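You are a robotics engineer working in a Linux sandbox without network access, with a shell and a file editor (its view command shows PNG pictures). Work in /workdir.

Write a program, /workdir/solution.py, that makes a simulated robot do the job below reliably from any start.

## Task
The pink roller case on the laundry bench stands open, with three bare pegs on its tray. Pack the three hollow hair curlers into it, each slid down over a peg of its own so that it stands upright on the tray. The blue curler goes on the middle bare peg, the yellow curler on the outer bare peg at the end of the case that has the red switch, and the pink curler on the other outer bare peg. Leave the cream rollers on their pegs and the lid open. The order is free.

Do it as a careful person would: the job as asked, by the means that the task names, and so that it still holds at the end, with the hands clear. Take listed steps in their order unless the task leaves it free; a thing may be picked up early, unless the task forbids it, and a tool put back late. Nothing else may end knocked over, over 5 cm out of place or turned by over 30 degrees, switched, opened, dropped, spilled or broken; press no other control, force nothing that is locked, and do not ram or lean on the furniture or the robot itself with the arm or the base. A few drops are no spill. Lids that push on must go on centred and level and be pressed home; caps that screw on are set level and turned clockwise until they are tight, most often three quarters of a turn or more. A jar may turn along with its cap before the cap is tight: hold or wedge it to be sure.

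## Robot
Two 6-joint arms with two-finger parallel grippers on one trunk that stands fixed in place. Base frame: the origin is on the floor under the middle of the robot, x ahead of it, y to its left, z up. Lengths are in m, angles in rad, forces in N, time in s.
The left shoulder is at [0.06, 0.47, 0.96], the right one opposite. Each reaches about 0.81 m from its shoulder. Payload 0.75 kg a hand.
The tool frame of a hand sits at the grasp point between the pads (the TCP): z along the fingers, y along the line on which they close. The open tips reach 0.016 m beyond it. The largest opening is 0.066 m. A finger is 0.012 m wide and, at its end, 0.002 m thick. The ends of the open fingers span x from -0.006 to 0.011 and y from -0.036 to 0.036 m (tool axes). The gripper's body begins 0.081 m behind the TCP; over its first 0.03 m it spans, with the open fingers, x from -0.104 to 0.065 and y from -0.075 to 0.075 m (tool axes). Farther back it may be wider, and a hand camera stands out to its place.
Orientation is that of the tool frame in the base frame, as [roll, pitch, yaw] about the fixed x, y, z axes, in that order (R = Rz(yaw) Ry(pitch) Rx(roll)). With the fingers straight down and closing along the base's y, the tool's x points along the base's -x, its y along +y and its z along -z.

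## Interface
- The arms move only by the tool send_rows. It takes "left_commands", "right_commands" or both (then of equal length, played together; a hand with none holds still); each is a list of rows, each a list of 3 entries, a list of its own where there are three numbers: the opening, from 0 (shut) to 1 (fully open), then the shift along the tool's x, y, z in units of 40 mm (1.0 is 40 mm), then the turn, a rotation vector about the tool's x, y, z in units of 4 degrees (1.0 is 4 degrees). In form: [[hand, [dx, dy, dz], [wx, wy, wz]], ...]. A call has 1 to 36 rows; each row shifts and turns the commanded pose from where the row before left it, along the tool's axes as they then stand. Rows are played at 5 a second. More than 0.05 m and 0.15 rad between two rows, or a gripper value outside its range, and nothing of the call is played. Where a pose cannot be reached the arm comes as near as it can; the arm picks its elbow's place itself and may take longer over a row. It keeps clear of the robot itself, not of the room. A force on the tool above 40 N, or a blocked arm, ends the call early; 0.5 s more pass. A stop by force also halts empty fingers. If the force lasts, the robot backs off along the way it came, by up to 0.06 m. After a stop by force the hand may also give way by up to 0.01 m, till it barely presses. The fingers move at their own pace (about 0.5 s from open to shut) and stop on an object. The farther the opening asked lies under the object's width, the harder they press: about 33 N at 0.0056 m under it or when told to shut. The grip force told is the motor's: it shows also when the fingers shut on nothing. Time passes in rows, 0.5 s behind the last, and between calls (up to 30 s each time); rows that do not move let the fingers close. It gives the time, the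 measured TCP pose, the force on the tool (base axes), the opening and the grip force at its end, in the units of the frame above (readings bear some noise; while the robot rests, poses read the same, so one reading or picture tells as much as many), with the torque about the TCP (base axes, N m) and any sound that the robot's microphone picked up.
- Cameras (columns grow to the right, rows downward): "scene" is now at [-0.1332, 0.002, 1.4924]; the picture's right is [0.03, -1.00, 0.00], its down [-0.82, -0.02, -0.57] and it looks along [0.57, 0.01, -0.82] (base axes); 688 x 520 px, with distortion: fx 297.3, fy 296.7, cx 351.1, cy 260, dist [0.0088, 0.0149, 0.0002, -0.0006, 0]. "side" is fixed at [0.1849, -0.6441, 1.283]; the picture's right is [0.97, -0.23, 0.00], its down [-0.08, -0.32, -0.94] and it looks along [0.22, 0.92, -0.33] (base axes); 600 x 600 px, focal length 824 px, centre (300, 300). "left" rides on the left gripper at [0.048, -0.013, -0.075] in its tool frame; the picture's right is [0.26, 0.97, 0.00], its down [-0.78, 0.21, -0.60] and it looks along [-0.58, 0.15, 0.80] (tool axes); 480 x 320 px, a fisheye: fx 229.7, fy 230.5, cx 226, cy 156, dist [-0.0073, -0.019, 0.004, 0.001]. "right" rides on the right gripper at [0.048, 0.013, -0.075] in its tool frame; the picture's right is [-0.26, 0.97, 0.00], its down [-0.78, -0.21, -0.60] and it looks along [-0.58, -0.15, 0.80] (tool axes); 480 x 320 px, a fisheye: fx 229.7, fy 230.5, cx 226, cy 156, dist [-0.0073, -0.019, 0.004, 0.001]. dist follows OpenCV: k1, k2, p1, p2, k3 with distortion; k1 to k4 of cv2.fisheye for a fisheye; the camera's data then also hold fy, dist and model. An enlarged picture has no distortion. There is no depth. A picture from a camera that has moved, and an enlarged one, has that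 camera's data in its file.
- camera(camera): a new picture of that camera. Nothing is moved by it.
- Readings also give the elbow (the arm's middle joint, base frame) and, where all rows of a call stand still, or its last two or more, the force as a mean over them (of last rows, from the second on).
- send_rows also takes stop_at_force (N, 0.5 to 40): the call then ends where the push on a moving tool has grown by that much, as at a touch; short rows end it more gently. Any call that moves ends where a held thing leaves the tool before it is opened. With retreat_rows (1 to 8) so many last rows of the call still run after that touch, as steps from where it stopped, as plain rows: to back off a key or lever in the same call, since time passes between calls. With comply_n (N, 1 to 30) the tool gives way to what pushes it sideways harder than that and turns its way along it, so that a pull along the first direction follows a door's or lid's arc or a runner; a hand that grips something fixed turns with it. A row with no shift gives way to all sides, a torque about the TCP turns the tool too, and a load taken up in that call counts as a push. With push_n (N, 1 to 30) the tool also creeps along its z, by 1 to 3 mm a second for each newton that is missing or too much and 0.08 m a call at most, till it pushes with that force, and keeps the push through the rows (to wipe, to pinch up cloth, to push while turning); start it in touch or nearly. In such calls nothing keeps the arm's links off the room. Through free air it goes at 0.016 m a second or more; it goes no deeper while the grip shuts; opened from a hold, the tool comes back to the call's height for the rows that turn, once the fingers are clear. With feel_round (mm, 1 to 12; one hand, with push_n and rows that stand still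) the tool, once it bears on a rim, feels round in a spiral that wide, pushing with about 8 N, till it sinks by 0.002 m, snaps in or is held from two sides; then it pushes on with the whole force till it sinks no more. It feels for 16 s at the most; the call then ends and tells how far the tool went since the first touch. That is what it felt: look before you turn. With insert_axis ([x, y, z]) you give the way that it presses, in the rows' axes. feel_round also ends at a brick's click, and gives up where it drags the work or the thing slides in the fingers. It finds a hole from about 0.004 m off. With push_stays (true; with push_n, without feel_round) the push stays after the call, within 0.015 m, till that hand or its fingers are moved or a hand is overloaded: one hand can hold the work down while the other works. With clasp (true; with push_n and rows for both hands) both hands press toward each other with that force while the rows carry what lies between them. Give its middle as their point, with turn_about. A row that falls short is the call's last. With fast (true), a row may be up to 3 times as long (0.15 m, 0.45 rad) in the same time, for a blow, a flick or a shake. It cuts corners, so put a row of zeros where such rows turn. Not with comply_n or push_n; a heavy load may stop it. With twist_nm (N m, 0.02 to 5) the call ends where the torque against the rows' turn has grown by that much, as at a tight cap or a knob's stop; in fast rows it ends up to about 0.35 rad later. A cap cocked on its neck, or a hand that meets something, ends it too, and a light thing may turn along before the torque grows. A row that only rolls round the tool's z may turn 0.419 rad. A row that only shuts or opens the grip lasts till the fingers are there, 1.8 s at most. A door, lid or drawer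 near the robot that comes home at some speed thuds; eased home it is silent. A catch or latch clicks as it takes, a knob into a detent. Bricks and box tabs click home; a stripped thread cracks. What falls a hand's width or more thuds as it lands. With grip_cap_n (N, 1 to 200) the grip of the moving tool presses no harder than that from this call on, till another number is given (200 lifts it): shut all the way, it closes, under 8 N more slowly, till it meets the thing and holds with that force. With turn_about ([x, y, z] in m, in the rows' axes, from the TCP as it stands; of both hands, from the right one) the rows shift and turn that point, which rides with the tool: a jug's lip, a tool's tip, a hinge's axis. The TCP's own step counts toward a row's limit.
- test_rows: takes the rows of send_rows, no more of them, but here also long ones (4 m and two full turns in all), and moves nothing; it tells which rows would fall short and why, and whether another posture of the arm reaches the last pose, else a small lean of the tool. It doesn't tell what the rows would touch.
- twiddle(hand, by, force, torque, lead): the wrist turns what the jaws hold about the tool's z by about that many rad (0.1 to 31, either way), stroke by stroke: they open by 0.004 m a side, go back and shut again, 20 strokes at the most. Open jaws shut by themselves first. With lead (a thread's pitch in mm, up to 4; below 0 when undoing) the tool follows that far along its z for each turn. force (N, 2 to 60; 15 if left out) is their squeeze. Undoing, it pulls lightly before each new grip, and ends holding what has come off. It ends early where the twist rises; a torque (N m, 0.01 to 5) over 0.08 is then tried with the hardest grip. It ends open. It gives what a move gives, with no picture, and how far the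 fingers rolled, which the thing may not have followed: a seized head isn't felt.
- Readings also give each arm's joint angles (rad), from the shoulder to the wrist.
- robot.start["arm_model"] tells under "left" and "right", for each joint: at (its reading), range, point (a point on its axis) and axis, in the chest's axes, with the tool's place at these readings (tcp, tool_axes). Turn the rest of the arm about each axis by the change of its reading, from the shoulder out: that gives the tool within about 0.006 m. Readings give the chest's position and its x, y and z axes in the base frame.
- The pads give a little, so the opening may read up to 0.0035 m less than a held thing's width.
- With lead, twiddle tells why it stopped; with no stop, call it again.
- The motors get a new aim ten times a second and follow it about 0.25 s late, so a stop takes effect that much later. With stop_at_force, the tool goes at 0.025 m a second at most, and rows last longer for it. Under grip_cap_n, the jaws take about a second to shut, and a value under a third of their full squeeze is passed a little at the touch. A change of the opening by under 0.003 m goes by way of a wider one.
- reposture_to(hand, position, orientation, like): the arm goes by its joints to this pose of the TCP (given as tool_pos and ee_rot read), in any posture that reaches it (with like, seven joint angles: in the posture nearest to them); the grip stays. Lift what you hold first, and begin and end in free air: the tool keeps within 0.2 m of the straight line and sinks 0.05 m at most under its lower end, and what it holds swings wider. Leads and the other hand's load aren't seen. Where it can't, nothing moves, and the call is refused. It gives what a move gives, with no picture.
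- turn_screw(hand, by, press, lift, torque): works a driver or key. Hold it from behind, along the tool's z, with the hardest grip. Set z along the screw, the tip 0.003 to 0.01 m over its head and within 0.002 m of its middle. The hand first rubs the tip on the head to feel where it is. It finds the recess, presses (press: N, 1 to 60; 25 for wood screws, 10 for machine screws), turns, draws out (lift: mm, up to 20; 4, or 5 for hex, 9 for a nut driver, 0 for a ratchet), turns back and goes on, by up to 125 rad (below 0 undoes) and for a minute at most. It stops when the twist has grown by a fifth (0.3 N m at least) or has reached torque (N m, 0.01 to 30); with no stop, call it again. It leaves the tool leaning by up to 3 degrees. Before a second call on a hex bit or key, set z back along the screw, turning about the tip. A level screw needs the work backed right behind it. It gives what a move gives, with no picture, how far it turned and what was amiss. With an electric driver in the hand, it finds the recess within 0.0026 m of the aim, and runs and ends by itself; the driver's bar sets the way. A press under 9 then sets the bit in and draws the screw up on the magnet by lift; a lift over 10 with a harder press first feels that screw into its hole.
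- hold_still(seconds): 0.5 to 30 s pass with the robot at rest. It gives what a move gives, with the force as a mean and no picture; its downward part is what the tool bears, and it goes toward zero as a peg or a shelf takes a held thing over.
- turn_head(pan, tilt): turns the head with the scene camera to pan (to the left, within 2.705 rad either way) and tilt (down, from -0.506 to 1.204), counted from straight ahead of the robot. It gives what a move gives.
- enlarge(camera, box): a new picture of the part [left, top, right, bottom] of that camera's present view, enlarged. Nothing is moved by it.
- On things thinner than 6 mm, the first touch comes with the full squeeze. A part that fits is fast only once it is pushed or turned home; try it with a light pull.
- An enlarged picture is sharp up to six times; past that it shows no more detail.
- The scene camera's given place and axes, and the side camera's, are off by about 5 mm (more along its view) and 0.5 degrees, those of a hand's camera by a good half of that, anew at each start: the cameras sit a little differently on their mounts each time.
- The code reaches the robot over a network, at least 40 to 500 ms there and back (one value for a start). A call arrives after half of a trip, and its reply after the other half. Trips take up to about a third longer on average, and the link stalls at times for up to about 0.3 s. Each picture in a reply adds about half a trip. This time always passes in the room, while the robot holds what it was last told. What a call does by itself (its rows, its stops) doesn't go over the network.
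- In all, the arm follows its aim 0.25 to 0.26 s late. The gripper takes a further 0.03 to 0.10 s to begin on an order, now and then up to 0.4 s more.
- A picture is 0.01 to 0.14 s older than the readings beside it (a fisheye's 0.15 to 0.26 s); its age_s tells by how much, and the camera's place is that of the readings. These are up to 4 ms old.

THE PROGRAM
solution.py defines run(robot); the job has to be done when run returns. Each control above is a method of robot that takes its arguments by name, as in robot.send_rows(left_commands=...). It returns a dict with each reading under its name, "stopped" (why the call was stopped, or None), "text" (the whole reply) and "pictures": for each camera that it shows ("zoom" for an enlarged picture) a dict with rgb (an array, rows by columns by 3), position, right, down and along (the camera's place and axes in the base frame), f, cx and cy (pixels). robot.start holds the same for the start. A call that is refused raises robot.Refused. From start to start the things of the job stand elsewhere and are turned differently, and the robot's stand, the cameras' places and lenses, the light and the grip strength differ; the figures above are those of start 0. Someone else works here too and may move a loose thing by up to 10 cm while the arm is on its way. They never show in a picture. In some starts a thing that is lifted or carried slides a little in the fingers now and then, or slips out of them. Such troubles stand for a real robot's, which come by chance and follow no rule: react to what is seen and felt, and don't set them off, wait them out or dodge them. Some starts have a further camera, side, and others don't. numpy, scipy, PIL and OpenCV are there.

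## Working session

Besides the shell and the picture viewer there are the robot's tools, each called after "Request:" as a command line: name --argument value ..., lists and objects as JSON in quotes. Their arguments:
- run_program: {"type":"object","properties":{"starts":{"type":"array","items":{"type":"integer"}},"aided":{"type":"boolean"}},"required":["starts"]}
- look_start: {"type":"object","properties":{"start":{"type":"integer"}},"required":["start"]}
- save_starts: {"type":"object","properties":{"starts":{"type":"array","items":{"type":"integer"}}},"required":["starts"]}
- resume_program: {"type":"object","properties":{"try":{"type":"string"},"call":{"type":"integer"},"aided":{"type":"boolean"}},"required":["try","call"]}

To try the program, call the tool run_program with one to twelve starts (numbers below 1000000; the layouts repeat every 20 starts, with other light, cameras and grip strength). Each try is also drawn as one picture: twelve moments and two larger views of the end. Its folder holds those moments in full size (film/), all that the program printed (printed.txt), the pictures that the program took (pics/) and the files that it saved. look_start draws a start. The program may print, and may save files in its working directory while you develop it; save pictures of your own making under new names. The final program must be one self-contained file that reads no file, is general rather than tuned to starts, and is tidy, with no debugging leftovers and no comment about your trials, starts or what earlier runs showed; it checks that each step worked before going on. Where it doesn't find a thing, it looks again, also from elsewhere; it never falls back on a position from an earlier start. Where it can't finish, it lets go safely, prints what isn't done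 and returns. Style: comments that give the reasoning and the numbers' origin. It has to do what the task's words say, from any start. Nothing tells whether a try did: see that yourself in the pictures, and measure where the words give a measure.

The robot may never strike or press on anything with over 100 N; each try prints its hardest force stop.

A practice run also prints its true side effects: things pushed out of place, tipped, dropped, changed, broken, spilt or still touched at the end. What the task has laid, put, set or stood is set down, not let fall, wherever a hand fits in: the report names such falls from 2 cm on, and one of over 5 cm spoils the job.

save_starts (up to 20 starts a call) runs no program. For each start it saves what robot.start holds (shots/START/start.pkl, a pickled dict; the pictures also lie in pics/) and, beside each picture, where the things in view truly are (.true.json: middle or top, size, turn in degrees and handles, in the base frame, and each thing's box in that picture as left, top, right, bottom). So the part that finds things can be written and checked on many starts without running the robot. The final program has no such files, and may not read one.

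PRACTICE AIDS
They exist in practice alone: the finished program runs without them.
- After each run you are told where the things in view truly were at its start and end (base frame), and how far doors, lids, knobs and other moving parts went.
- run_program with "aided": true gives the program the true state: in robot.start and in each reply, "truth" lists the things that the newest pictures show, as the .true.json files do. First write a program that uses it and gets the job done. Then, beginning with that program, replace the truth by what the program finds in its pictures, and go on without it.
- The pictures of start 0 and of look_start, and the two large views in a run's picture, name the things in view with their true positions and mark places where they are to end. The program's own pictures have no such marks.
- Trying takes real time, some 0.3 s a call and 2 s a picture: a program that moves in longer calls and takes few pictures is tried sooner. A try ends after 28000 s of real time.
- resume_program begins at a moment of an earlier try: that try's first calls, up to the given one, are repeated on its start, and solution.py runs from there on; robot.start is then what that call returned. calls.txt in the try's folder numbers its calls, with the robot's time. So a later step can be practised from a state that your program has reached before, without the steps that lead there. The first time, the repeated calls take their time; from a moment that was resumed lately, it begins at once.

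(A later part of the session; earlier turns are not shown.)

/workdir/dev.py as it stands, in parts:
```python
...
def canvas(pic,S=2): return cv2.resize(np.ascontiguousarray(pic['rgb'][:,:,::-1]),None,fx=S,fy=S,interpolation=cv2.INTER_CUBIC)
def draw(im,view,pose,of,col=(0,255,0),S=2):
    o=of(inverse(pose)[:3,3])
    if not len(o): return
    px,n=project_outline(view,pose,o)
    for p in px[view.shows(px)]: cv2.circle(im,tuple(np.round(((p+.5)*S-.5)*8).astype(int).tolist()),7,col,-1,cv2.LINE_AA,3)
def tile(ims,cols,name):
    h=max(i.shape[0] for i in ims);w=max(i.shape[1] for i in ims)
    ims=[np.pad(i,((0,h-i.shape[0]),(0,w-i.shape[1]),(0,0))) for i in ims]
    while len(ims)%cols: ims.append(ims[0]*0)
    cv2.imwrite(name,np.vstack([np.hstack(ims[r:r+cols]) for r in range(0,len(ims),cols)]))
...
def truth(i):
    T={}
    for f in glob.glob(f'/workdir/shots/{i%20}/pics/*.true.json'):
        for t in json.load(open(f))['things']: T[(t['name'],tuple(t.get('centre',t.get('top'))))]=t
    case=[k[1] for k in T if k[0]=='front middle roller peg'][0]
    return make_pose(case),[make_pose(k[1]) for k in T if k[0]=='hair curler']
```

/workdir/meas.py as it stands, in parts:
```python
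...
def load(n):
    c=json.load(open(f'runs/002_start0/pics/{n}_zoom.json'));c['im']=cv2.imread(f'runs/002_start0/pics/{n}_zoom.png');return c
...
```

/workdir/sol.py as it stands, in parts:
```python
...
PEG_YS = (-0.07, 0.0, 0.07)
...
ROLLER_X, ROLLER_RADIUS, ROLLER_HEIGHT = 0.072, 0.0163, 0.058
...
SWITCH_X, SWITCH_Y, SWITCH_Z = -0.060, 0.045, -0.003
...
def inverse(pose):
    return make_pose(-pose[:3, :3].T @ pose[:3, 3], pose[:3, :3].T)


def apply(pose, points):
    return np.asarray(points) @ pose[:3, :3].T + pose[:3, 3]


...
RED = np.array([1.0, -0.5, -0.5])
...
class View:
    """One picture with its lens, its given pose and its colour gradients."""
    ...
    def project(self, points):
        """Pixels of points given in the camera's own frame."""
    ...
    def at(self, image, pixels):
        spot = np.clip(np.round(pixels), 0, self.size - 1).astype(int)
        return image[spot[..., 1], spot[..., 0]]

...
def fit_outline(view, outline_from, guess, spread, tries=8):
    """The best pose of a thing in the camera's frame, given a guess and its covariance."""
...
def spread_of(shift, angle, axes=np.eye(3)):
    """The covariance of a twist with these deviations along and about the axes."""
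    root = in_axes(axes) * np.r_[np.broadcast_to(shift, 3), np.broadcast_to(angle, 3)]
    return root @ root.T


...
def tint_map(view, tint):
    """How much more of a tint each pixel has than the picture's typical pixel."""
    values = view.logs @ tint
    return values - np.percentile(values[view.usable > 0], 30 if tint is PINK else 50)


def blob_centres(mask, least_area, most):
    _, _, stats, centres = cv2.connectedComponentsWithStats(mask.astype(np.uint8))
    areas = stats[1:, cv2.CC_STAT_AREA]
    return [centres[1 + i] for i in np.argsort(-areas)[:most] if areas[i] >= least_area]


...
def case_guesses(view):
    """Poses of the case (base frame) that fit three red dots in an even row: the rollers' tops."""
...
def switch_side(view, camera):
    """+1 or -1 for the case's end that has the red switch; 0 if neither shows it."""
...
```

```bash
cd /workdir; cat src/p5_plan.py src/p6_scene.py
```

```text
# ------------------------------------------------------------------- planning
# Neither arm reaches all the pegs with its fingers straight down, so the hand
# holds a curler aslant. The slant, and the side from which the hand comes,
# are chosen for the most room around it and a well bent elbow.

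PAD_MIDDLE = np.array([0.003, 0.0, 0.006])      # tool's frame; the fingers meet near their tips
GRIP_HEIGHT = 0.012     # above the curler's middle: the pads stay above the switch and the pegs
NARROW_OPENING = 0.05   # 8 mm to spare on each side of a curler
NEAR, FAR = 0.06, 0.15  # how far before a grasp the hand stops to look
LEAST_ROOM = 0.003      # about as closely as the hand can be steered
AMPLE_ROOM = 0.013      # as far as the hand strays on a long move
SLANTS = (30, 25, 35, 20, 40, 45, 50, 55, 60, 65, 70, 75)       # degrees, the likeliest first

Stance = namedtuple("Stance", "cost tool")
Plan = namedtuple("Plan", "cost colour arm slant grip tool spot", defaults=[None] * 6)


def grip_pose(slant, curler):
    """The curler in the tool's frame, with its lower end leaning to the camera's side."""
    axes = axes_around(-np.sin(slant) * X - np.cos(slant) * Z, Y)
    shallow = 0.0 if is_upright(curler) else 0.004      # keeps the tips off what it lies on
    return make_pose(PAD_MIDDLE + shallow * Z - GRIP_HEIGHT * axes[:, 2], axes)


def backed_off(tool, distance):
    """The tool drawn back in its fingers' plane, rising by 50 degrees or more.

    From there its camera sees the place that it left.
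    """
    upward = unit(Z - tool[:3, 1] * tool[2, 1])
    back = -unit(tool[:3, 2] - 0.2 * tool[:3, 0])
    back = unit(back + upward * max(0.0, 1.2 * np.linalg.norm(back[:2]) - back[2]))
    return shifted(tool, distance * back)


def before_lid(tool):
    """The tool brought so far to the front that the hand can turn freely without meeting the lid."""
    return shifted(tool, min(-0.07 - tool[0, 3], 0.0) * X)


@cache
def hand_points(opening):
    """Points on the hand's edges in the tool's frame: rail, camera, bracket, wrist and fingers."""
    def block(xs, ys, zs):
        return list(itertools.product(xs, ys, zs))

    points = block((-0.02, 0.0, 0.022), np.linspace(-0.077, 0.077, 9), (-0.075,))
    points += block((-0.02, 0.022), (-0.077, 0.077), (-0.1,))
    points += block((0.04, 0.065), (-0.025, 0.0, 0.025), (-0.075, -0.09))
    points += block((-0.115, -0.09, -0.065), (-0.022, 0.0, 0.022), (-0.09,))
    points += block((-0.115, -0.04, 0.025), (-0.025, 0.025), (-0.13,))
    points += block((-0.04, 0.03), (-0.03, 0.03), (-0.2,))
    for side in (1, -1):
        tip, belly, root = finger_corners(opening, side)
        points += [*np.linspace(tip, belly, 9).reshape(-1, 3), *root]
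    return np.array(points)


def curler_points(pose):
    rings = [circle_edge(z * Z, CURLER_RADIUS, ANY_STEP, 0.008)[:, 0]
             for z in np.linspace(-CURLER_LENGTH / 2, CURLER_LENGTH / 2, 3)]
    return apply(pose, np.vstack(rings + [[-CURLER_LENGTH / 2 * Z]]))


def distance_to(points, solid):
    if isinstance(solid, Box):
        beyond = np.maximum(solid.low - points, points - solid.high) + solid.rounding
        return np.linalg.norm(np.maximum(beyond, 0), axis=-1) - solid.rounding
    height = (points - solid.foot) @ solid.axis
    radius = np.linalg.norm(points - solid.foot - height[..., None] * solid.axis, axis=-1)
    return np.hypot(np.maximum(radius - solid.radius, 0), height - np.clip(height, 0, solid.length))


def clearance(tools, points, obstacles):
    """The least room between points on the tool, at any of these poses, and the things around."""
    points = np.vstack([apply(tool, points) for tool in tools])
    in_lid = apply(inverse(make_pose(LID_HINGE, turn(LID_LEAN * Y))), points)
    return min(points[:, 2].min() - BENCH_Z, distance_to(in_lid, LID).min(),
               *(distance_to(points, solid).min() for solid in case_solids() + obstacles))


def posture_cost(arm, tools):
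    """Infinite beyond the joints' limits, and growing as the elbow straightens.

    With the elbow bent by 0.5 rad, friction alone reads as 35 of the 40 N that stop the arm.
    """
    angles = np.array([arm.angles(arm.reading_for(tool)) for tool in tools])
    bend, wrist, roll = angles[:, 2].min(), angles[:, 4], np.abs(angles[:, [3, 5]]).max(0)
    if bend < 0.35 or wrist.min() < 0.25 or wrist.max() > 2.1 or roll[0] > 1.5 or roll[1] > 2.95:
        return np.inf
    return (0.7 / bend) ** 3 + 0.1 * roll[1] ** 2


def way_in(tool):
    return [backed_off(tool, distance) for distance in (0, NEAR / 3, NEAR, FAR)]


def best_stance(arm, curler, grip, obstacles):
    """The cheapest pose of the tool that holds a curler so, among those around its axis."""
    best = Stance(np.inf, None)
    rise = max(PEG_HEIGHT + AMPLE_ROOM + CURLER_LENGTH / 2 - curler[2, 3], 0)
    for angle in np.radians(np.arange(0, 360, 10)):
        tool = curler @ make_pose(axes=turn(angle * Z)) @ inverse(grip)
        if tool[2, 2] > 0 or abs(tool[2, 1]) > 0.35:    # fingers downward, and about level
            continue
        way = way_in(tool) + [shifted(tool, rise * Z)]
        cost = posture_cost(arm, way) + 10 * tool[2, 1] ** 2
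        if cost < best.cost:
            room = clearance(way, hand_points(NARROW_OPENING), obstacles)
            cost += (AMPLE_ROOM / room) ** 2 if room > LEAST_ROOM else np.inf
        if cost < best.cost:
            best = Stance(cost, tool)
    return best


def plan_transfer(scene, curlers, colour, spot, failures):
    """The cheapest way for one hand to take a curler and stand it on a spot."""
    best, goal = Plan(np.inf), standing_at(spot)
    if any(distance_to(curler_points(goal), solid).min() < LEAST_ROOM
           for solid in curler_solids(curlers, colour)):
        return best
    obstacles = scene.fixtures + curler_solids(curlers, colour)
    either_end_up = [curlers[colour], curlers[colour] @ make_pose(axes=turn(np.pi * X))]
    for slant, arm, curler in itertools.product(SLANTS, scene.arms, either_end_up):
        grip = grip_pose(np.radians(slant), curler)
        # Near 28 degrees the camera sees the most. What has failed before is tried last.
        cost = ((slant - 28) / 20) ** 2 + failures[colour, arm.side, slant] ** 2
        for pose in (curler, goal):
            if cost < best.cost:
                stance = best_stance(arm, pose, grip, obstacles)
                cost += stance.cost
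                tool = stance.tool if pose is curler else tool
        if cost < best.cost:
            best = Plan(cost, colour, arm, slant, grip, tool, spot)
    return best


def choose_transfer(scene, failures):
    """The first transfer of the order that is the cheapest in all, or None if none can be made."""
    @cache
    def plan(colour, done):
        curlers = {**scene.curlers, **{name: standing_at(scene.pegs[name]) for name in done}}
        return plan_transfer(scene, curlers, colour, scene.pegs[colour], failures)

    waiting = [colour for colour in scene.curlers if not scene.is_packed(colour)]
    orders = [[plan(colour, frozenset(order[:i])) for i, colour in enumerate(order)]
              for order in itertools.permutations(waiting)]
    orders = [plans for plans in orders if plans and plans[0].cost < np.inf]
    if orders:
        return min(orders, key=lambda plans: sum(min(plan.cost, 100) for plan in plans))[0]

    # No hand gets a curler to its peg in one go. Stand one on a free peg, or where
    # curlers stood before, so that it can be taken anew.
    plans = [plan_transfer(scene, scene.curlers, colour, spot, failures)
             for colour in waiting for spot in [*scene.pegs.values(), *scene.former_spots.values()]
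             if not scene.stands_at(colour, spot)]
    return min((plan for plan in plans if plan.cost < np.inf), key=lambda plan: plan.cost, default=None)


# ------------------------------------------------------------------ the scene

class Scene:
    """What is known of the case and the curlers, and the looking that finds it out."""

    def __init__(self, robot):
        self.robot = robot
        self.arms = [Arm(robot, side) for side in ("left", "right")]
        self.wide = None        # the head camera's latest whole picture
        self.case = None        # its pose in the base frame
        self.pegs = {}          # colour: foot of its peg
        self.fixtures = []      # what the hands keep off, besides the case and the curlers
        self.curlers = {}       # colour: pose, of those that were found and are not held
        self.former_spots = {}  # colour: where it was first seen standing

    def stands_at(self, colour, spot):
        """Within 11 mm of a peg's middle, a curler that stands on the tray must be around the peg."""
        pose = self.curlers.get(colour)
        return (pose is not None and is_upright(pose)
                and np.linalg.norm(pose[:3, 3] - standing_at(spot)[:3, 3]) < 0.011)

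    def is_packed(self, colour):
        return colour in self.pegs and self.stands_at(colour, self.pegs[colour])

    def obstacles(self, without):
        return self.fixtures + curler_solids(self.curlers, without)

    def _enlarge(self, pixels):
        low = np.clip(np.min(pixels, axis=0), 0, self.wide.size - 20)
        high = np.clip(np.max(pixels, axis=0), low + 20, self.wide.size)
        box = [int(value) for value in (*low, *high)]
        return View(self.robot.enlarge(camera="scene", box=box)["pictures"]["zoom"])

    def _fit_case(self, view, guess):
        """Notes where the case stands. Returns the camera's pose in its frame, or None."""
        to_camera = inverse(view.pose)
        outline = partial(case_outline, others=curler_solids(self.curlers, margin=0.002))
        fit = fit_outline(view, outline, to_camera @ guess,
                          spread_of(0.008, (0.01, 0.01, 0.03), to_camera[:3, :3]))
        if not is_good(fit, 100):
            return None
        found = view.pose @ fit.pose
        self.case = make_pose(found[:3, 3], axes_around(Z, found[:3, 0]))       # it stands level
        for arm in self.arms:
            arm.case = self.case
        return inverse(fit.pose)

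    def _find_case(self):
        """Find the case and its switch, turning the head if need be."""
        self.curlers = {}
        for pan in (None, 0.0, 0.6, -0.6):
            if pan is not None:
                self.robot.turn_head(pan=pan, tilt=0.8)
            self.wide = View(self.robot.camera(camera="scene")["pictures"]["scene"])
            for patch in pink_patches(self.wide):
                half = self.wide.focal * (0.28, 0.21)   # twice the case's size, at arm's length
                view = self._enlarge([patch - half, patch + half])
                for guess in case_guesses(view):
                    camera = self._fit_case(view, guess)
                    side = 0 if camera is None else switch_side(view, camera)
                    if side:
                        outer = side * max(PEG_YS) * Y
                        self.pegs = {"blue": np.zeros(3), "yellow": outer, "pink": -outer}
                        switch = np.array([SWITCH_X, side * SWITCH_Y, SWITCH_Z])
                        self.fixtures = [Box(switch - SWITCH_ROOM, switch + SWITCH_ROOM, 0.004), LEFT_CLUTTER]
                        return
        self.case = None
        raise Setback("the roller case was not found")

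    def _head_view(self, margin):
        """The case enlarged with this much of the bench around it, and the camera's pose."""
        corners = list(itertools.product((CONSOLE.low[0] - margin, ROLLER_X + margin),
                                         (TRAY.low[1] - margin, TRAY.high[1] + margin),
                                         (BENCH_Z, BENCH_Z + CURLER_LENGTH)))
        view = self._enlarge(self.wide.project(apply(inverse(self.wide.pose) @ self.case, corners)))
        camera = self._fit_case(view, self.case)
        if camera is None:
            self.case = None
            raise Setback("the roller case is no longer where it was")
        return view, camera

    def _views(self):
        """Pictures with their cameras' poses: from the head, wider from there, then from the hands."""
        for margin in (0.11, 0.25):
            yield self._head_view(margin)
        for arm in self.arms:
            shoulder = apply(inverse(self.case), arm.shoulder)
            for y in (np.sign(shoulder[1]) * TRAY.high[1], 0.0):
                aim = np.array([-0.02, y, 0.0])
                ahead = unit((aim - shoulder) * (1, 1, 0))
                # The camera looks 36 degrees ahead of the fingers, and so past their tips at the aim.
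                tool = make_pose(aim - 0.16 * ahead + 0.15 * Z, axes_around(0.35 * ahead - Z, -ahead))
                if posture_cost(arm, [tool]) < np.inf:
                    arm.travel(arm.swing, arm.reading_for(tool))
                    view = arm.look()
                    if self.locate(arm, view):
                        yield view, arm.pose @ arm.mount
            arm.park()

    def locate(self, arm, view):
        """Correct the hand's place by what its picture shows of the case. True if that was enough."""
        outline = partial(landmark_outline, curlers=self.curlers,
                          packed=[colour for colour in self.curlers if self.is_packed(colour)])
        return arm.sight(view, outline, np.eye(4), np.zeros((6, 6)), least=50) is not None

    def survey(self):
        """Find the case and the curlers afresh. Begins and ends with both arms parked."""
        for arm in self.arms:
            arm.park()
        if self.case is None:
            self._find_case()
        found = {}
        for view, camera in self._views():
            for colour in CURLER_TINTS:
                if colour not in found:
                    pose = find_curler(view, camera, colour, curler_solids(found))
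                    if pose is not None:
                        found[colour] = pose
            self.curlers = found
            if len(found) == len(CURLER_TINTS):
                break
        for colour, pose in found.items():
            if is_upright(pose):
                self.former_spots.setdefault(colour, pose[:3, 3] - CURLER_LENGTH / 2 * Z)
        for arm in self.arms:
            arm.park()
```

```bash
cd /workdir; cat src/p7_job.py
```

```text
# -------------------------------------------------------------------- the job

HOVER = PEG_HEIGHT + 0.009      # height of a curler's lower end while it is lined up over a peg
ROUNDS = 12                     # three are needed when nothing goes wrong


class Transfer:
    """One hand takes one curler and stands it on a spot."""

    def __init__(self, scene, plan):
        self.scene, self.arm, self.colour, self.spot = scene, plan.arm, plan.colour, plan.spot
        self.origin = plan.tool @ plan.grip     # the curler where it is taken from
        self.grip = plan.grip                   # the curler in the tool's frame: as meant, then as seen

    def run(self):
        try:
            self.reach()
            self.grasp()
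            self.carry()
            self.thread()
            self.set_down()
        except Setback:
            if self.arm.holding:
                self.put_back()
            self.let_go()
            raise
        self.let_go()

    @property
    def grasp_pose(self):
        return self.origin @ inverse(self.grip)

    def outline_at(self, pose):
        others = curler_solids(self.scene.curlers, self.colour, 0.002)
        return partial(curler_outline, colour=self.colour, pose=pose, others=others)

    def look_at_origin(self):
        """Find the hand's place by the case, and the curler's by the hand."""
        view = self.arm.look()
        self.scene.locate(self.arm, view)
        spread = (spread_of((0.005, 0.005, 0.001), 0.005) if is_upright(self.origin)
                  else spread_of(0.004, 0.08))
        found = self.arm.sight(view, self.outline_at(self.origin), self.origin, spread, least=30)
        if found is None:
            raise Setback(f"the {self.colour} curler is not where it was")
        self.origin = self.scene.curlers[self.colour] = found
        return view

    def check_way_in(self, view):
        """Someone may have moved this curler or another, so that the fingers no longer fit in."""
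        scene = self.scene
        for colour in scene.curlers:
            if colour != self.colour and not scene.is_packed(colour):
                others = curler_solids(scene.curlers, colour)
                pose = find_curler(view, self.arm.pose @ self.arm.mount, colour, others, [STANDING])
                if pose is not None:
                    scene.curlers[colour] = pose
        if clearance(way_in(self.grasp_pose), hand_points(NARROW_OPENING), scene.obstacles(self.colour)) <= 0:
            raise Setback(f"there is no longer room around the {self.colour} curler")

    def reach(self):
        """Bring the open fingers around the curler, looking three times on the way."""
        arm = self.arm
        arm.asked_opening = FULL_OPENING
        far = backed_off(self.grasp_pose, FAR)
        arm.travel(arm.swing, arm.reading_for(before_lid(far)))
        for distance in (FAR, NEAR):
            arm.move(backed_off(self.grasp_pose, distance))
            self.check_way_in(self.look_at_origin())
        arm.open_to(NARROW_OPENING)
        for allowed in (0.0025, 0.003, 0.004, 0.005):
            arm.settle(self.grasp_pose)
            self.look_at_origin()
            if np.linalg.norm(self.grasp_pose[:3, 3] - arm.pose[:3, 3]) < allowed:
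                return
        raise Setback(f"the fingers do not get around the {self.colour} curler")

    def grasp(self):
        self.grip = inverse(self.arm.pose) @ self.origin
        self.grip[1, 3] = 0                     # the fingers centre it
        self.arm.open_to(0.0)
        del self.scene.curlers[self.colour]
        self.look_at_held()

    def look_at_held(self):
        """Find how the curler sits in the fingers, and the hand's place by the case.

        Returns how far the curler's lower end is beside the spot, and how far above it.
        """
        arm = self.arm
        if not arm.holding:
            raise Setback(f"the {self.colour} curler is not in the fingers")
        view, to_camera = arm.look(), inverse(arm.mount)
        outline, guess = self.outline_at(arm.pose @ self.grip), to_camera @ self.grip
        # Between flat pads it can slide along them and swing about the line through them.
        about = in_axes(to_camera[:3, :3]) @ lever(self.grip[:3, 3] - PAD_MIDDLE)
        slide = about @ spread_of((0.005, 0.0015, 0.005), (0.03, 0.12, 0.03)) @ about.T
        still = refine(view, outline, guess, guess, slide / 50, (2, 2, 1.5, 1.5))
        slid = fit_outline(view, outline, guess, slide, tries=24)
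        fit = slid if slid.matched > 1.1 * still.matched else still
        if not is_good(fit, 25):
            raise Setback(f"the {self.colour} curler is not seen in the fingers")
        self.grip = arm.mount @ fit.pose
        view.hide(curler_points(fit.pose))
        self.scene.locate(arm, view)
        foot = apply(arm.pose @ self.grip, -CURLER_LENGTH / 2 * Z) - self.spot
        return np.linalg.norm(foot[:2]), foot[2]

    def haul(self, tool):
        """Lift the curler and take it to above a pose of the tool, no higher than it takes."""
        arm, obstacles = self.arm, self.scene.obstacles(self.colour)
        points = np.vstack([hand_points(2 * CURLER_RADIUS), curler_points(self.grip)])

        def raised(pose, height):
            return shifted(pose, (height - curler_points(pose @ self.grip)[:, 2].min()) * Z)

        def lowest_path(goal):
            paths = [arm.swing(arm.reading_for(raised(goal, height)), via=raised(arm.pose, height))
                     for height in np.arange(PEG_HEIGHT + AMPLE_ROOM + 0.002, 0.13, 0.005)]
            rooms = [clearance([arm.pose_for(arm.reading_at(angles)) for angles in path[-25:]],
                               points, obstacles) for path in paths]
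            if max(rooms) < LEAST_ROOM:
                raise Setback(f"there is no free way for the {self.colour} curler")
            return paths[np.argmax(np.minimum(rooms, AMPLE_ROOM))]

        arm.travel(lowest_path, tool, STEADY)

    def carry(self):
        stance = best_stance(self.arm, standing_at(self.spot), self.grip, self.scene.obstacles(self.colour))
        if stance.tool is None:
            raise Setback(f"the {self.colour} curler sits too crookedly in the fingers")
        self.haul(stance.tool)
        self.look_at_held()

    def tool_over_spot(self, height):
        """The tool, turned no more than it takes, so that the curler hangs upright over the spot."""
        pose = self.arm.pose
        axis = (pose @ self.grip)[:3, 2]
        axes = turn(unit(np.cross(axis, Z)) * angle_between(axis, Z)) @ pose[:3, :3]
        tool = make_pose(self.spot + (height + CURLER_LENGTH / 2) * Z - axes @ self.grip[:3, 3], axes)
        room = clearance([tool], hand_points(NARROW_OPENING), self.scene.obstacles(self.colour))
        if room <= 0 or posture_cost(self.arm, [tool]) == np.inf:
            raise Setback(f"the {self.colour} curler has slid too far in the fingers")
        return tool

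    def thread(self):
        """Line the curler up over the peg, within less than half its play, and slide it half on."""
        for _ in range(8):
            self.arm.settle(self.tool_over_spot(HOVER), GENTLE)
            aside, height = self.look_at_held()
            if aside < 0.0025:
                self.arm.move(self.tool_over_spot(PEG_HEIGHT / 2), GENTLE)
                aside, height = self.look_at_held()
                if aside < CURLER_BORE and height < PEG_HEIGHT - 0.005:
                    return
                # Its rim has met the peg's top. Lift it off before lining it up again.
                self.arm.move(shifted(self.arm.pose, (HOVER - height) * Z), GENTLE)
        raise Setback(f"the {self.colour} curler does not go onto the peg")

    def set_down(self):
        """Lower it onto the tray. The soft joints take up the millimetres by which that is off."""
        for allowed in (0.002, 0.003, 0.004, 0.006):
            self.arm.move(self.tool_over_spot(0.0005), GENTLE)
            _, height = self.look_at_held()
            if height < allowed:
                return
        raise Setback(f"the {self.colour} curler does not go down")

    def put_back(self):
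        """Return the curler to where it was taken from, rather than let go of it in the air."""
        self.haul(self.grasp_pose)
        self.arm.travel(self.arm.line, self.grasp_pose, GENTLE)

    def let_go(self):
        arm = self.arm
        arm.open_to(NARROW_OPENING)
        arm.travel(arm.line, backed_off(arm.pose, max(FAR - arm.pose[2, 3], NEAR / 3)), STEADY)
        arm.travel(arm.line, before_lid(arm.pose))


def pack(scene):
    """Work in rounds until a fresh look shows nothing more that can be done."""
    failures = Counter()
    for rounds_left in range(ROUNDS, -1, -1):
        plan = None
        try:
            scene.survey()
            plan = choose_transfer(scene, failures) if rounds_left else None
            if plan is None:
                return
            Transfer(scene, plan).run()
        except Setback as setback:
            print(f"Looking again: {setback}.")
            if plan:
                failures[plan.colour, plan.arm.side, plan.slant] += 1


def run(robot):
    scene = Scene(robot)
    try:
        pack(scene)
    except (Blocked, robot.Refused) as reason:
        print(f"Cannot go on: {reason}.")
    for colour in CURLER_TINTS:
        if scene.is_packed(colour):
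            print(f"The {colour} curler stands on its peg.")
        else:
            state = "is not on its peg" if colour in scene.curlers else "was not found on its peg or near the case"
            print(f"Not done: the {colour} curler {state}.")
```

```bash
cd /workdir; cat dev.py; echo ------; cat replay.py; echo -----; cat t12.py; echo -----; cat summ.py; cat rall.sh; ls runs | tail -30
```

```text
import sys,pickle,glob,json,time
src=''.join(open(f).read() for f in sorted(glob.glob('/workdir/src/p*.py')))
open('/workdir/sol.py','w').write(src)
from sol import *
np.set_printoptions(suppress=True,linewidth=220,formatter={'float':lambda v:'%6.1f'%v})
def tool(r,h): return make_pose(r[h+'_tool_pos'],Rotation.from_euler('xyz',r[h+'_ee_rot']).as_matrix())
def canvas(pic,S=2): return cv2.resize(np.ascontiguousarray(pic['rgb'][:,:,::-1]),None,fx=S,fy=S,interpolation=cv2.INTER_CUBIC)
def draw(im,view,pose,of,col=(0,255,0),S=2):
    o=of(inverse(pose)[:3,3])
    if not len(o): return
    px,n=project_outline(view,pose,o)
    for p in px[view.shows(px)]: cv2.circle(im,tuple(np.round(((p+.5)*S-.5)*8).astype(int).tolist()),7,col,-1,cv2.LINE_AA,3)
def tile(ims,cols,name):
    h=max(i.shape[0] for i in ims);w=max(i.shape[1] for i in ims)
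    ims=[np.pad(i,((0,h-i.shape[0]),(0,w-i.shape[1]),(0,0))) for i in ims]
    while len(ims)%cols: ims.append(ims[0]*0)
    cv2.imwrite(name,np.vstack([np.hstack(ims[r:r+cols]) for r in range(0,len(ims),cols)]))
def mmdeg(t): return np.r_[t[:3]*1e3,np.degrees(t[3:])]
def truth(i):
    T={}
    for f in glob.glob(f'/workdir/shots/{i%20}/pics/*.true.json'):
        for t in json.load(open(f))['things']: T[(t['name'],tuple(t.get('centre',t.get('top'))))]=t
    case=[k[1] for k in T if k[0]=='front middle roller peg'][0]
    return make_pose(case),[make_pose(k[1]) for k in T if k[0]=='hair curler']
------
"""replay.py RUN [-i a:b] [-q] [-s src]: re-run the run's own solution on its recorded replies, with diagnostics"""
import sys,pickle,glob,types,numpy as np,cv2,argparse
ap=argparse.ArgumentParser();ap.add_argument('run');ap.add_argument('-i');ap.add_argument('-m',action='store_true');ap.add_argument('-s');ap.add_argument('-o',default='v/a.png');ap.add_argument('-z',type=float,default=1.0);ap.add_argument('-c',type=int,default=4)
ap.add_argument('-d',action='store_true');a=ap.parse_args();DUMP=[]
d=glob.glob('runs/%03d_*%s'%(int(a.run.split('_')[0]),('start'+a.run.split('_')[1]) if '_' in a.run else ''))[0]
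np.set_printoptions(suppress=True,linewidth=220,formatter={'float':lambda v:'%5.1f'%v})
S=types.ModuleType('S');src=open(a.s or d+'/solution.py').read().split('# ---- development recorder')[0];exec(compile(src,'S','exec'),S.__dict__)
L=pickle.load(open(d+'/log.pkl','rb'))
class Done(BaseException):pass
class R:
    start=L[0][2];i=0;Refused=type('Refused',(Exception,),{});last=None
    def __getattr__(s,n):
        def f(**kw):
            R.i+=1
            if R.i>=len(L) or L[R.i][0]!=n: print('replay ends at',R.i,n);raise Done
            r=R.last=L[R.i][2]
            if r['stopped']: print(R.i,'STOPPED',r['stopped'])
            ex=[l for l in r['text'].split('\n') if not l.startswith(('left_','right_','chest','head','t:','taken')) and 'joints allow' not in l and 'times; it' not in l]
            if ex: print(R.i,ex)
            return r
        return f
IM={}
oi=S.View.__init__
def init(s,p): oi(s,p);s.i=R.i;s.z=a.z*480/p['rgb'].shape[1];s.im=cv2.resize(np.ascontiguousarray(p['rgb'][:,:,::-1]),None,fx=s.z,fy=s.z,interpolation=cv2.INTER_AREA if s.z<1 else cv2.INTER_CUBIC);cv2.putText(s.im,str(R.i),(3,16),0,.6,(0,255,0),2);IM[R.i]=s.im
S.View.__init__=init
def draw(v,pose,of,col):
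    o=of(S.inverse(pose)[:3,3])
    if not len(o):return
    px=v.project(S.apply(pose,o[::1 if a.z>1.5 else 2,0]))
    for p in px[v.shows(px)]: cv2.circle(v.im,tuple(np.round(((p+.5)*v.z-.5)*8).astype(int).tolist()),6,col,-1,cv2.LINE_AA,3)
ofit=S.fit_outline;notes=[]
def fit(v,of,g,sp,*k,**kw):
    f=ofit(v,of,g,sp,*k,**kw);n=getattr(of,'func',of).__name__[:4]
    if n=='curl':n=of.keywords['colour'][:4]
    notes.append('%s %d/%d=%.2f'%(n,f.matched,f.shown,f.matched/max(f.shown,1)));draw(v,f.pose,of,(0,255,0) if S.is_good(f) else (0,0,255));return f
S.fit_outline=fit
ofc=S.find_curler
def fc(v,cam,col,oth,*k,**kw):
    p=ofc(v,cam,col,oth,*k,**kw)
    if p is not None:
        of=S.partial(S.curler_outline,colour=col,pose=p,others=oth);g=S.inverse(cam)@p;draw(v,g,of,(255,255,0));f=S.refine(v,of,g,g,S.spread_of(1e-4,1e-3),(1.5,))
        print(R.i,'found',col,p[:3,3]*1e3,'tilt %.0f'%np.degrees(np.arccos(min(1,abs(p[2,2])))),'%d/%d=%.2f'%(f.matched,f.shown,f.matched/max(f.shown,1)),'tint %.2f'%S.tinted_share(v,g,col),cmp(p),' '.join(notes))
    else: print(R.i,'not found',col)
    notes.clear();return p
S.find_curler=fc
def things(r):
    t=r.get('truth') or []
    return t['things'] if isinstance(t,dict) else t
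O=[t['top'] for t in things(L[0][2]) if t['name']=='front middle roller peg']
def cmp(p):
    T=[t for t in things(R.last) if t['name']=='hair curler']
    if not T or not O:return ''
    t=min(T,key=lambda t:np.linalg.norm(np.array(t['centre'])-O[0]-p[:3,3]))
    return 'est-true %s true tilt %s'%((p[:3,3]+O[0]-t['centre'])*1e3,t['tilt'])
def wrap(name,get):
    o=getattr(S.Job,name,None)
    if o is None:return
    def f(s,arm,*k,**kw):
        pre=dict(kind=name,side=arm.side,reading=arm.reading.copy(),error=arm.error.copy(),spread=arm.error_spread.copy(),case=arm.case.copy(),curlers=dict(s.curlers),args=k,opening=arm.opening)
        try: x=o(s,arm,*k,**kw)
        except Exception: print(R.i,name,'FAILED',' '.join(notes));notes.clear();raise
        DUMP.append(dict(pre,i=R.i,pic=R.last['pictures'][arm.side],mount=arm.mount,pose=arm.pose,spread_after=arm.error_spread.copy(),out=x,truth=[(np.array(t['centre'])-O[0],t['tilt']) for t in things(R.last) if t['name']=='hair curler'] if O else []))
        p=get(arm,x);g=S.inverse(arm.pose)@p
        print(R.i,name[8:12],'|'.join(notes),'at',p[:3,3]*1e3,'tilt %.1f'%np.degrees(np.arccos(min(1,abs(p[2,2])))),cmp(p),'in hand',g[:3,3]*1e3,'%.1f %.1f'%(np.degrees(np.arctan2(-g[0,2],-g[2,2])),np.degrees(g[1,2])),'op',arm.opening);notes.clear();return x
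    setattr(S.Job,name,f)
wrap('look_at_curler',lambda arm,x:x);wrap('look_at_held',lambda arm,x:arm.pose@(x if isinstance(x,np.ndarray) else arm.grip))
if a.m:
    om=S.Arm.move
    def mv(s,pose,*k,**kw):
        p0=s.pose[:3,3].copy();x=om(s,pose,*k,**kw);print('   ',R.i,'move',(pose[:3,3]-p0)*1e3,'err',(s.pose[:3,3]-pose[:3,3])*1e3,'F',R.last[s.side+'_ft_force'],'bend %.2f'%s.angles(s.reading)[2]);return x
    S.Arm.move=mv
try: S.run(R())
except Done: pass
if a.d: pickle.dump(DUMP,open('v/d%s.pkl'%a.run,'wb'))
if a.i:
    if ':' in a.i: lo,hi=map(int,a.i.split(':'));ims=[IM[i] for i in IM if lo<=i<=hi]
    else: ims=[IM[int(i)] for i in a.i.split(',')]
    h=max(i.shape[0] for i in ims);w=max(i.shape[1] for i in ims);ims=[np.pad(i,((0,h-i.shape[0]),(0,w-i.shape[1]),(0,0))) for i in ims]
    c=min(a.c,len(ims))
    while len(ims)%c: ims.append(ims[0]*0)
    cv2.imwrite(a.o,np.vstack([np.hstack(ims[r:r+c]) for r in range(0,len(ims),c)]))
-----
from dev import *
import types,sol
def cands(view,camera,colour,others,way):
    tc=inverse(camera);axes,shift,angle=way;out=[]
    for _,pose in sorted(curler_guesses(view,camera,colour,axes,others),key=lambda e:-e[0])[:6]:
        o=partial(curler_outline,colour=colour,pose=pose,others=others);g=tc@pose
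        f=refine(view,o,g,g,spread_of(shift,angle,tc[:3,:3]))
        if tinted_share(view,f.pose,colour)>.5: out.append((f.matched,f.matched/max(f.shown,1),(camera@f.pose)[:3,3]))
    return out
def one(f):
    D=pickle.load(open(f,'rb'));run,st=f[3:-4].split('_');out=[]
    for d in D:
        if d['kind']=='look_at_curler' and d['opening']>.06:
            v=View(d['pic'])
            for side in (1,-1): v.hide(apply(inverse(d['mount']),finger_corners(d['opening'],side).reshape(-1,3)))
            for c,p in d['curlers'].items():
                if c!=d['args'][0] and p[2,3]<0:
                    for m,r,q in cands(v,d['pose']@d['mount'],c,curler_solids(d['curlers'],c),STANDING): out.append(('hand',c,np.linalg.norm(q-p[:3,3])<.012,(f,d['i']),m,r))
    L=pickle.load(open(f'runs/{int(run):03d}_start{st}/log.pkl','rb'))
    Zs=[(i,r) for i,(n,kw,r) in enumerate(L) if n=='enlarge'][1:]
    for i,r in (Zs[0],Zs[-1]):
        v=View(r['pictures']['zoom']);tc=inverse(v.pose)
        cam=inverse(fit_outline(v,case_outline,tc@D[0]['case'],spread_of(.008,.01)).pose);found={}
        for c in CURLER_TINTS:
            t0=time.time();C=max(cands(v,cam,c,curler_solids(found),STANDING),key=lambda e:e[0]);found[c]=make_pose(C[2]);out.append(('head%d'%(i>20),c,True,(f,i),C[0],C[1]))
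        for c in CURLER_TINTS:
            v=View(r['pictures']['zoom']);v.hide(curler_points(inverse(cam)@found[c]),2)
            for nm,w in(('st',STANDING),('ly',LYING),('le',LEANING)):
                t0=time.time()
                for m,rr,q in cands(v,cam,c,curler_solids(found,c),w): out.append(('head'+nm,c,False,(f,i),m,rr))
                out.append(('time'+nm,c,True,(f,i),time.time()-t0,0))
    return out
from multiprocessing import Pool
R=sum(Pool(2).map(one,sorted(glob.glob('v/d[56]_*.pkl'))[::int(sys.argv[1])]),[])
B={}
for k,c,t,key,m,r in R: B.setdefault((k,c,bool(t)),{}).setdefault(key,[]).append((m,r))
np.set_printoptions(formatter={'float':lambda v:'%.2f'%v})
for k in sorted(B):
    A=np.array([max(v) for v in B[k].values()]);print(k,len(A),'matched',np.percentile(A[:,0],[0,10,50,90,100]),'ratio',np.percentile(A[:,1],[0,10,50,90,100]))
-----
import sys,re,numpy as np
for f in sys.argv[1:]:
    print('==',f);prev=None;G=[]
    for l in open(f):
        m=re.match(r'(\d+) held (\w+) \d+/(\d+)=([\d.]+)(?:\|case \d+/(\d+)=([\d.]+))?.* at \[(.*?)\] tilt ([\d.]+) est-true \[(.*?)\] true tilt (\d+) in hand \[(.*?)\] (\S+) (\S+) op (\S+)',l)
        if m:
            v=lambda s:np.array(s.split(),float)
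            if m[2]!=prev: G.append([])
            prev=m[2];G[-1].append((m[2],float(m[4]),v(m[9]),v(m[11]),float(m[12]),float(m[14]),int(m[10]),float(m[8]),float(m[6] or 0),int(m[1])))
        elif 'FAILED' in l or 'STOPPED' in l or 'again' in l or re.match(r'\d+ \[',l): print(l.strip()[:200])
    for g in G:
        print(g[0][9],g[0][0],'match %.2f'%min(x[1] for x in g),'case',' '.join('%.2f'%x[8] for x in g[2:]),'err',np.abs([x[2] for x in g[2:] or g]).max(0),'slide',np.ptp([x[3] for x in g],axis=0).round(1),'slant',g[0][4],min(x[4] for x in g),max(x[4] for x in g),'op',g[0][5],g[-1][5],'tilt err %.0f'%max(abs(x[6]-x[7]) for x in g))
# rall.sh RUN: replay all starts of a run
n=$(printf %03d $1)
ls -d runs/${n}_* | sed 's/.*start//' | OMP_NUM_THREADS=1 OPENBLAS_NUM_THREADS=1 xargs -P2 -I{} sh -c "python3 replay.py $1_{} $2 $3 > v/r$1_{}.txt 2>&1"
002_start0
003_start0
004_start0
005_start1
005_start2
005_start3
005_start4
005_start5
005_start9
006_start10
006_start11
006_start12
006_start13
006_start14
006_start15
006_start16
006_start17
006_start18
006_start6
006_start7
006_start8
```

```bash
cd /workdir; cat > t13.py <<'E'
from dev import *
L=pickle.load(open('runs/006_start16/log.pkl','rb'))
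ims=[]
for i,(n,kw,r) in enumerate(L[:14]):
    print(i,n,{k:v for k,v in kw.items() if 'commands' not in k})
    if n=='enlarge':
        v=View(r['pictures']['zoom']);im=canvas(r['pictures']['zoom'],1)
        print('dots',blob_centres(tint_map(v,RED)>.55,15,12))
        for g in case_guesses(v):
            tc=inverse(v.pose);f=fit_outline(v,case_outline,tc@g,spread_of(0.008,(.01,.01,.03),tc[:3,:3]))
            print(g[:3,3]*1e3,f.matched,f.shown,switch_side(v,inverse(f.pose)))
            draw(im,v,f.pose,case_outline,S=1)
        ims.append(cv2.resize(im,(640,480)))
    if n=='camera' and kw['camera']=='scene': ims.append(cv2.resize(canvas(r['pictures']['scene'],1),(640,480)))
tile(ims[:6],3,'v/a.png')
E
python3 t13.py; grep -n "def pink_patches" -A8 src_old/*.py | head -30
```

```text
0 start {}
1 send_rows {}
2 send_rows {}
3 camera {'camera': 'scene'}
4 enlarge {'camera': 'scene', 'box': [309, 217, 486, 349]}
dots [array([ 391.3,  368.4]), array([ 594.3,  464.0]), array([   3.7,  172.3]), array([ 257.6,  142.2]), array([ 355.6,  156.1])]
5 enlarge {'camera': 'scene', 'box': [145, 183, 322, 315]}
dots [array([ 676.8,   28.9]), array([ 636.4,  305.3]), array([ 673.8,    4.4])]
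6 turn_head {'pan': 0.0, 'tilt': 0.8}
7 camera {'camera': 'scene'}
8 enlarge {'camera': 'scene', 'box': [248, 182, 425, 314]}
dots [array([ 408.7,  360.6]), array([ 605.9,  415.5]), array([ 245.6,  160.6]), array([ 345.0,  160.1]), array([ 443.9,  159.9])]
[ 480.7   39.5  897.3] 484.6334409918328 655.6 -1
[ 624.7   40.5  897.3] 105.22979617952538 377.6 0
9 enlarge {'camera': 'scene', 'box': [231, 210, 435, 322]}
dots [array([ 411.7,  286.0]), array([ 582.8,  334.9]), array([  44.1,  174.1]), array([ 270.4,  112.3]), array([ 356.2,  112.1]), array([ 442.3,  111.9])]
[ 481.5   39.7  896.7] 492.31429218246103 655.6 -1
[ 625.5   40.4  896.7] 104.61221538011965 378.6 0
10 send_rows {}
11 camera {'camera': 'right'}
12 send_rows {}
13 camera {'camera': 'right'}
src_old/p3_search.py:22:def pink_patches(view):
src_old/p3_search.py-23-    """Where in a wide picture the case may be."""
src_old/p3_search.py-24-    mask = (tint_map(view, PINK) > 0.25) & (tint_map(view, RED) < 0.6)
src_old/p3_search.py-25-    mask = cv2.morphologyEx(mask.astype(np.uint8), cv2.MORPH_CLOSE, np.ones((5, 5)))
src_old/p3_search.py-26-    return blob_centres(cv2.erode(mask, np.ones((5, 5))), 200, 2)
src_old/p3_search.py-27-
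src_old/p3_search.py-28-
src_old/p3_search.py-29-def case_guesses(view):
src_old/p3_search.py-30-    """Poses of the case (base frame) that fit three red dots in an even row: the rollers' tops."""
```

View /workdir/v/a.png

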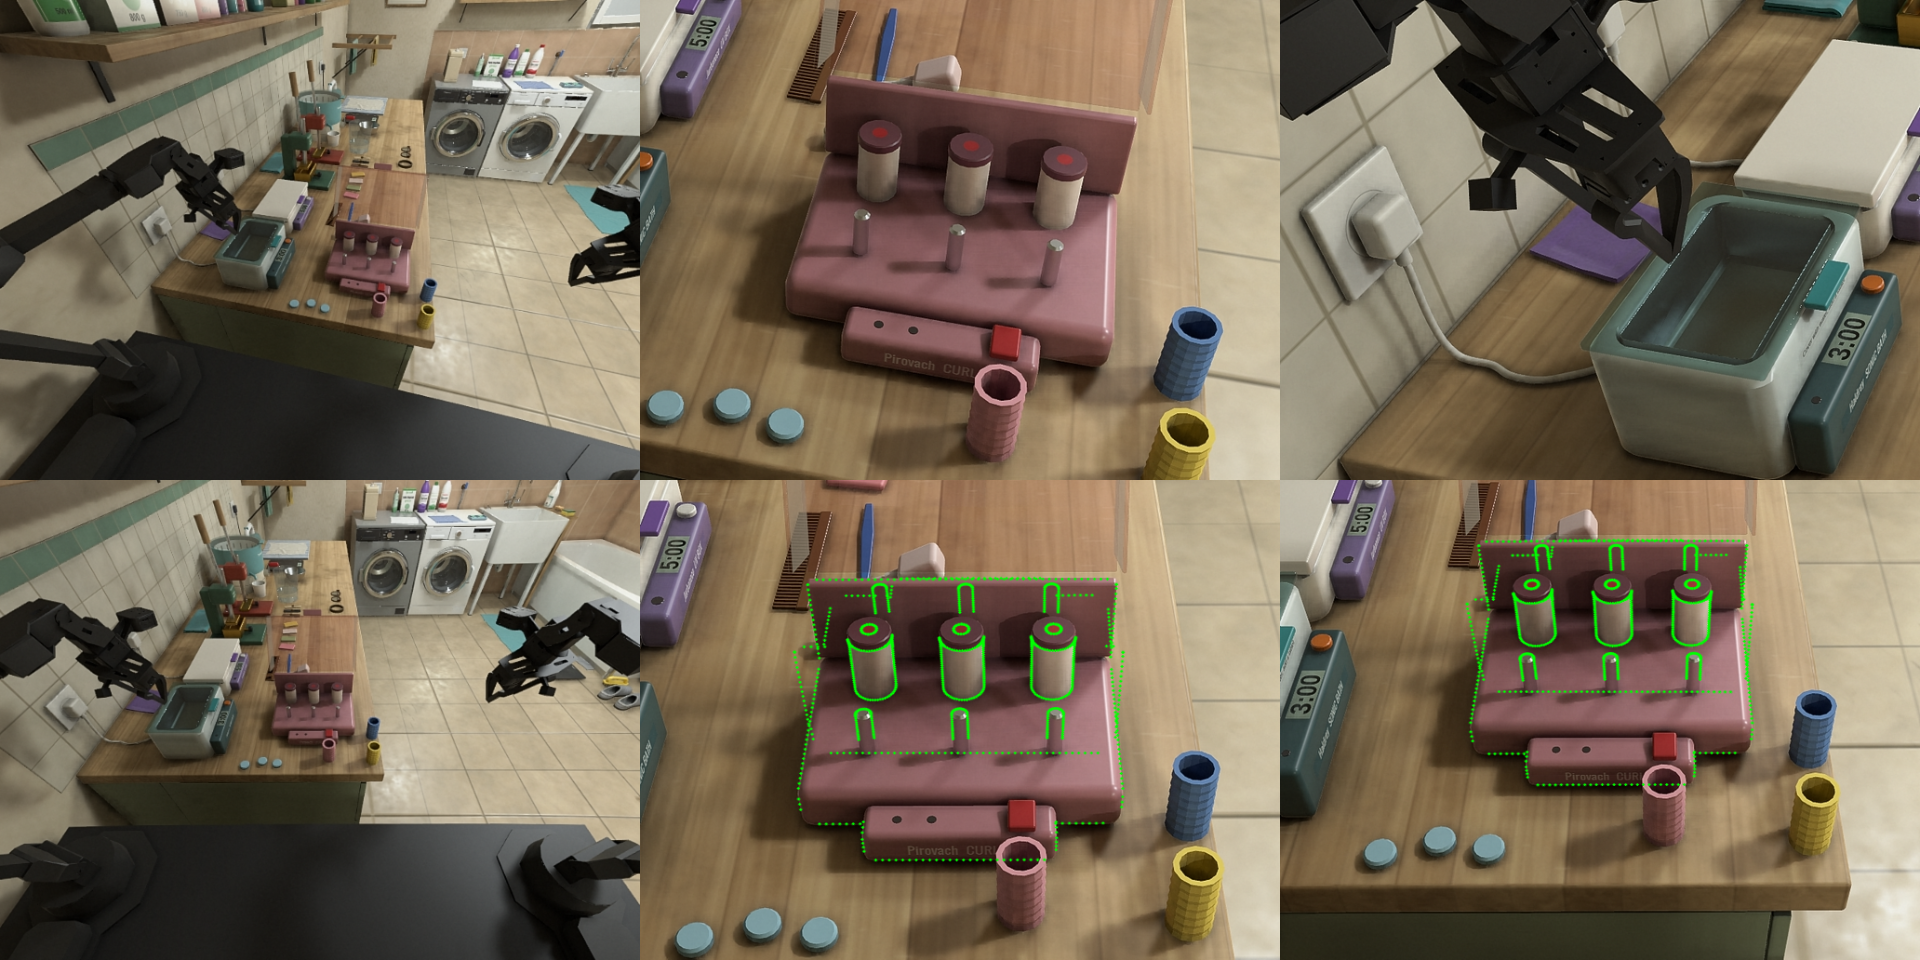

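```bash
cd /workdir; cat > t13.py <<'E'
from dev import *
np.set_printoptions(formatter={'float':lambda v:'%.2f'%v})
def dots(view,most=12):
    red=view.logs@RED
    red=red.astype(np.float32)
    c=cv2.GaussianBlur(red,(0,0),3)-cv2.GaussianBlur(red,(0,0),8)
    rows,cols=np.nonzero(c==cv2.dilate(c,np.ones((31,31))))
    o=np.argsort(-c[rows,cols])
    return np.c_[cols,rows][o],c[rows,cols][o],tint_map(view,RED)[rows,cols][o]
for d in sorted(glob.glob('runs/00[456]*')):
    L=pickle.load(open(d+'/log.pkl','rb'))
    r=[r for n,kw,r in L if n=='enlarge'][0]
    v=View(r['pictures']['zoom']);case,_=truth(int(d.split('start')[1]));tc=inverse(v.pose)
    f=fit_outline(v,case_outline,tc@case,spread_of(.012,.02),tries=20)
    px=v.project(apply(f.pose,[(ROLLER_X,y,ROLLER_HEIGHT) for y in PEG_YS]))
    cap=v.project(apply(f.pose,[(ROLLER_X,y+.011,ROLLER_HEIGHT) for y in PEG_YS]))
    sw=v.project(apply(f.pose,[(SWITCH_X,-SWITCH_Y,SWITCH_Z),(SWITCH_X,SWITCH_Y+.008,SWITCH_Z-.005),(-.02,0,0)]))
    P,c,t=dots(v);keep=t>.3;P=P[keep];c=c[keep]
    rank=[int(np.argmin(np.linalg.norm(P-p,axis=1))) for p in px]
    R=tint_map(v,RED)
    print(d[5:],'%.2f'%(f.matched/f.shown),'dot',v.at(R,px),'cap',v.at(R,cap),'sw/other/tray',v.at(R,sw),'rank',rank,'of',len(P),c[rank],np.linalg.norm(P[rank]-px,axis=1))
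E
python3 t13.py
```

```text
004_start0 0.72 dot [0.65 0.71 0.80] cap [0.01 0.04 0.07] sw/other/tray [0.72 0.01 -0.02] rank [2, 1, 0] of 10 [0.35 0.37 0.41] [0.63 0.80 0.95]
005_start1 0.71 dot [0.68 0.70 0.77] cap [0.00 0.05 0.08] sw/other/tray [0.74 0.02 -0.01] rank [2, 1, 0] of 12 [0.36 0.37 0.41] [0.50 0.71 0.88]
005_start2 0.71 dot [0.64 0.69 0.78] cap [-0.00 0.03 0.06] sw/other/tray [0.74 -0.00 -0.01] rank [2, 1, 0] of 12 [0.35 0.37 0.41] [0.60 0.48 0.16]
005_start3 0.70 dot [0.67 0.71 0.78] cap [0.00 0.04 0.08] sw/other/tray [0.73 0.01 -0.01] rank [2, 1, 0] of 9 [0.36 0.37 0.40] [0.71 0.82 0.98]
005_start4 0.71 dot [0.62 0.72 0.77] cap [-0.01 0.05 0.07] sw/other/tray [0.73 0.01 -0.01] rank [3, 2, 0] of 11 [0.34 0.36 0.39] [0.09 0.38 0.23]
005_start5 0.70 dot [0.76 0.70 0.77] cap [0.03 0.05 0.09] sw/other/tray [0.77 0.01 -0.01] rank [1, 2, 0] of 8 [0.39 0.38 0.41] [0.39 0.33 0.61]
005_start9 0.72 dot [0.64 0.70 0.79] cap [0.00 0.05 0.07] sw/other/tray [0.70 0.01 -0.01] rank [3, 2, 1] of 10 [0.33 0.36 0.39] [0.33 0.89 1.03]
006_start10 0.72 dot [0.63 0.66 0.77] cap [-0.01 0.03 0.08] sw/other/tray [0.70 0.01 0.00] rank [3, 2, 1] of 11 [0.35 0.35 0.40] [0.49 0.61 0.54]
006_start11 0.70 dot [0.71 0.73 0.79] cap [0.02 0.05 0.08] sw/other/tray [0.78 0.01 -0.01] rank [2, 1, 0] of 9 [0.38 0.38 0.41] [0.19 0.27 0.63]
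006_start12 0.71 dot [0.70 0.75 0.80] cap [0.03 0.04 0.08] sw/other/tray [0.79 0.02 -0.01] rank [3, 1, 0] of 8 [0.37 0.38 0.41] [0.71 1.00 0.51]
006_start13 0.70 dot [0.64 0.69 0.81] cap [0.01 0.04 0.08] sw/other/tray [0.73 0.01 -0.01] rank [2, 1, 0] of 10 [0.34 0.36 0.40] [0.14 0.70 0.28]
006_start14 0.72 dot [0.60 0.66 0.76] cap [-0.01 0.02 0.06] sw/other/tray [0.72 0.00 -0.01] rank [3, 2, 0] of 11 [0.33 0.35 0.39] [0.58 0.71 0.77]
006_start15 0.72 dot [0.64 0.69 0.78] cap [0.00 0.06 0.07] sw/other/tray [0.73 0.01 -0.00] rank [2, 1, 0] of 9 [0.35 0.36 0.40] [0.32 0.54 0.72]
006_start16 0.74 dot [0.55 0.64 0.75] cap [-0.02 0.03 0.06] sw/other/tray [0.71 0.01 -0.02] rank [3, 2, 1] of 11 [0.31 0.34 0.38] [0.62 0.35 0.47]
006_start17 0.70 dot [0.64 0.67 0.77] cap [-0.01 0.03 0.07] sw/other/tray [0.69 0.01 -0.01] rank [2, 1, 0] of 12 [0.35 0.36 0.40] [0.76 0.81 0.92]
006_start18 0.71 dot [0.70 0.75 0.80] cap [0.03 0.06 0.09] sw/other/tray [0.76 0.02 -0.01] rank [2, 1, 0] of 9 [0.37 0.38 0.40] [0.57 0.90 0.24]
006_start6 0.72 dot [0.64 0.71 0.80] cap [0.01 0.05 0.08] sw/other/tray [0.72 0.00 -0.02] rank [2, 1, 0] of 11 [0.35 0.37 0.41] [0.62 0.51 0.71]
006_start7 0.69 dot [0.62 0.64 0.76] cap [-0.02 0.03 0.05] sw/other/tray [0.71 0.01 -0.01] rank [2, 1, 0] of 10 [0.34 0.35 0.39] [0.75 0.07 0.69]
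006_start8 0.68 dot [0.70 0.73 0.80] cap [0.03 0.05 0.08] sw/other/tray [0.78 0.02 -0.00] rank [2, 1, 0] of 15 [0.37 0.38 0.40] [0.81 0.29 0.73]
```

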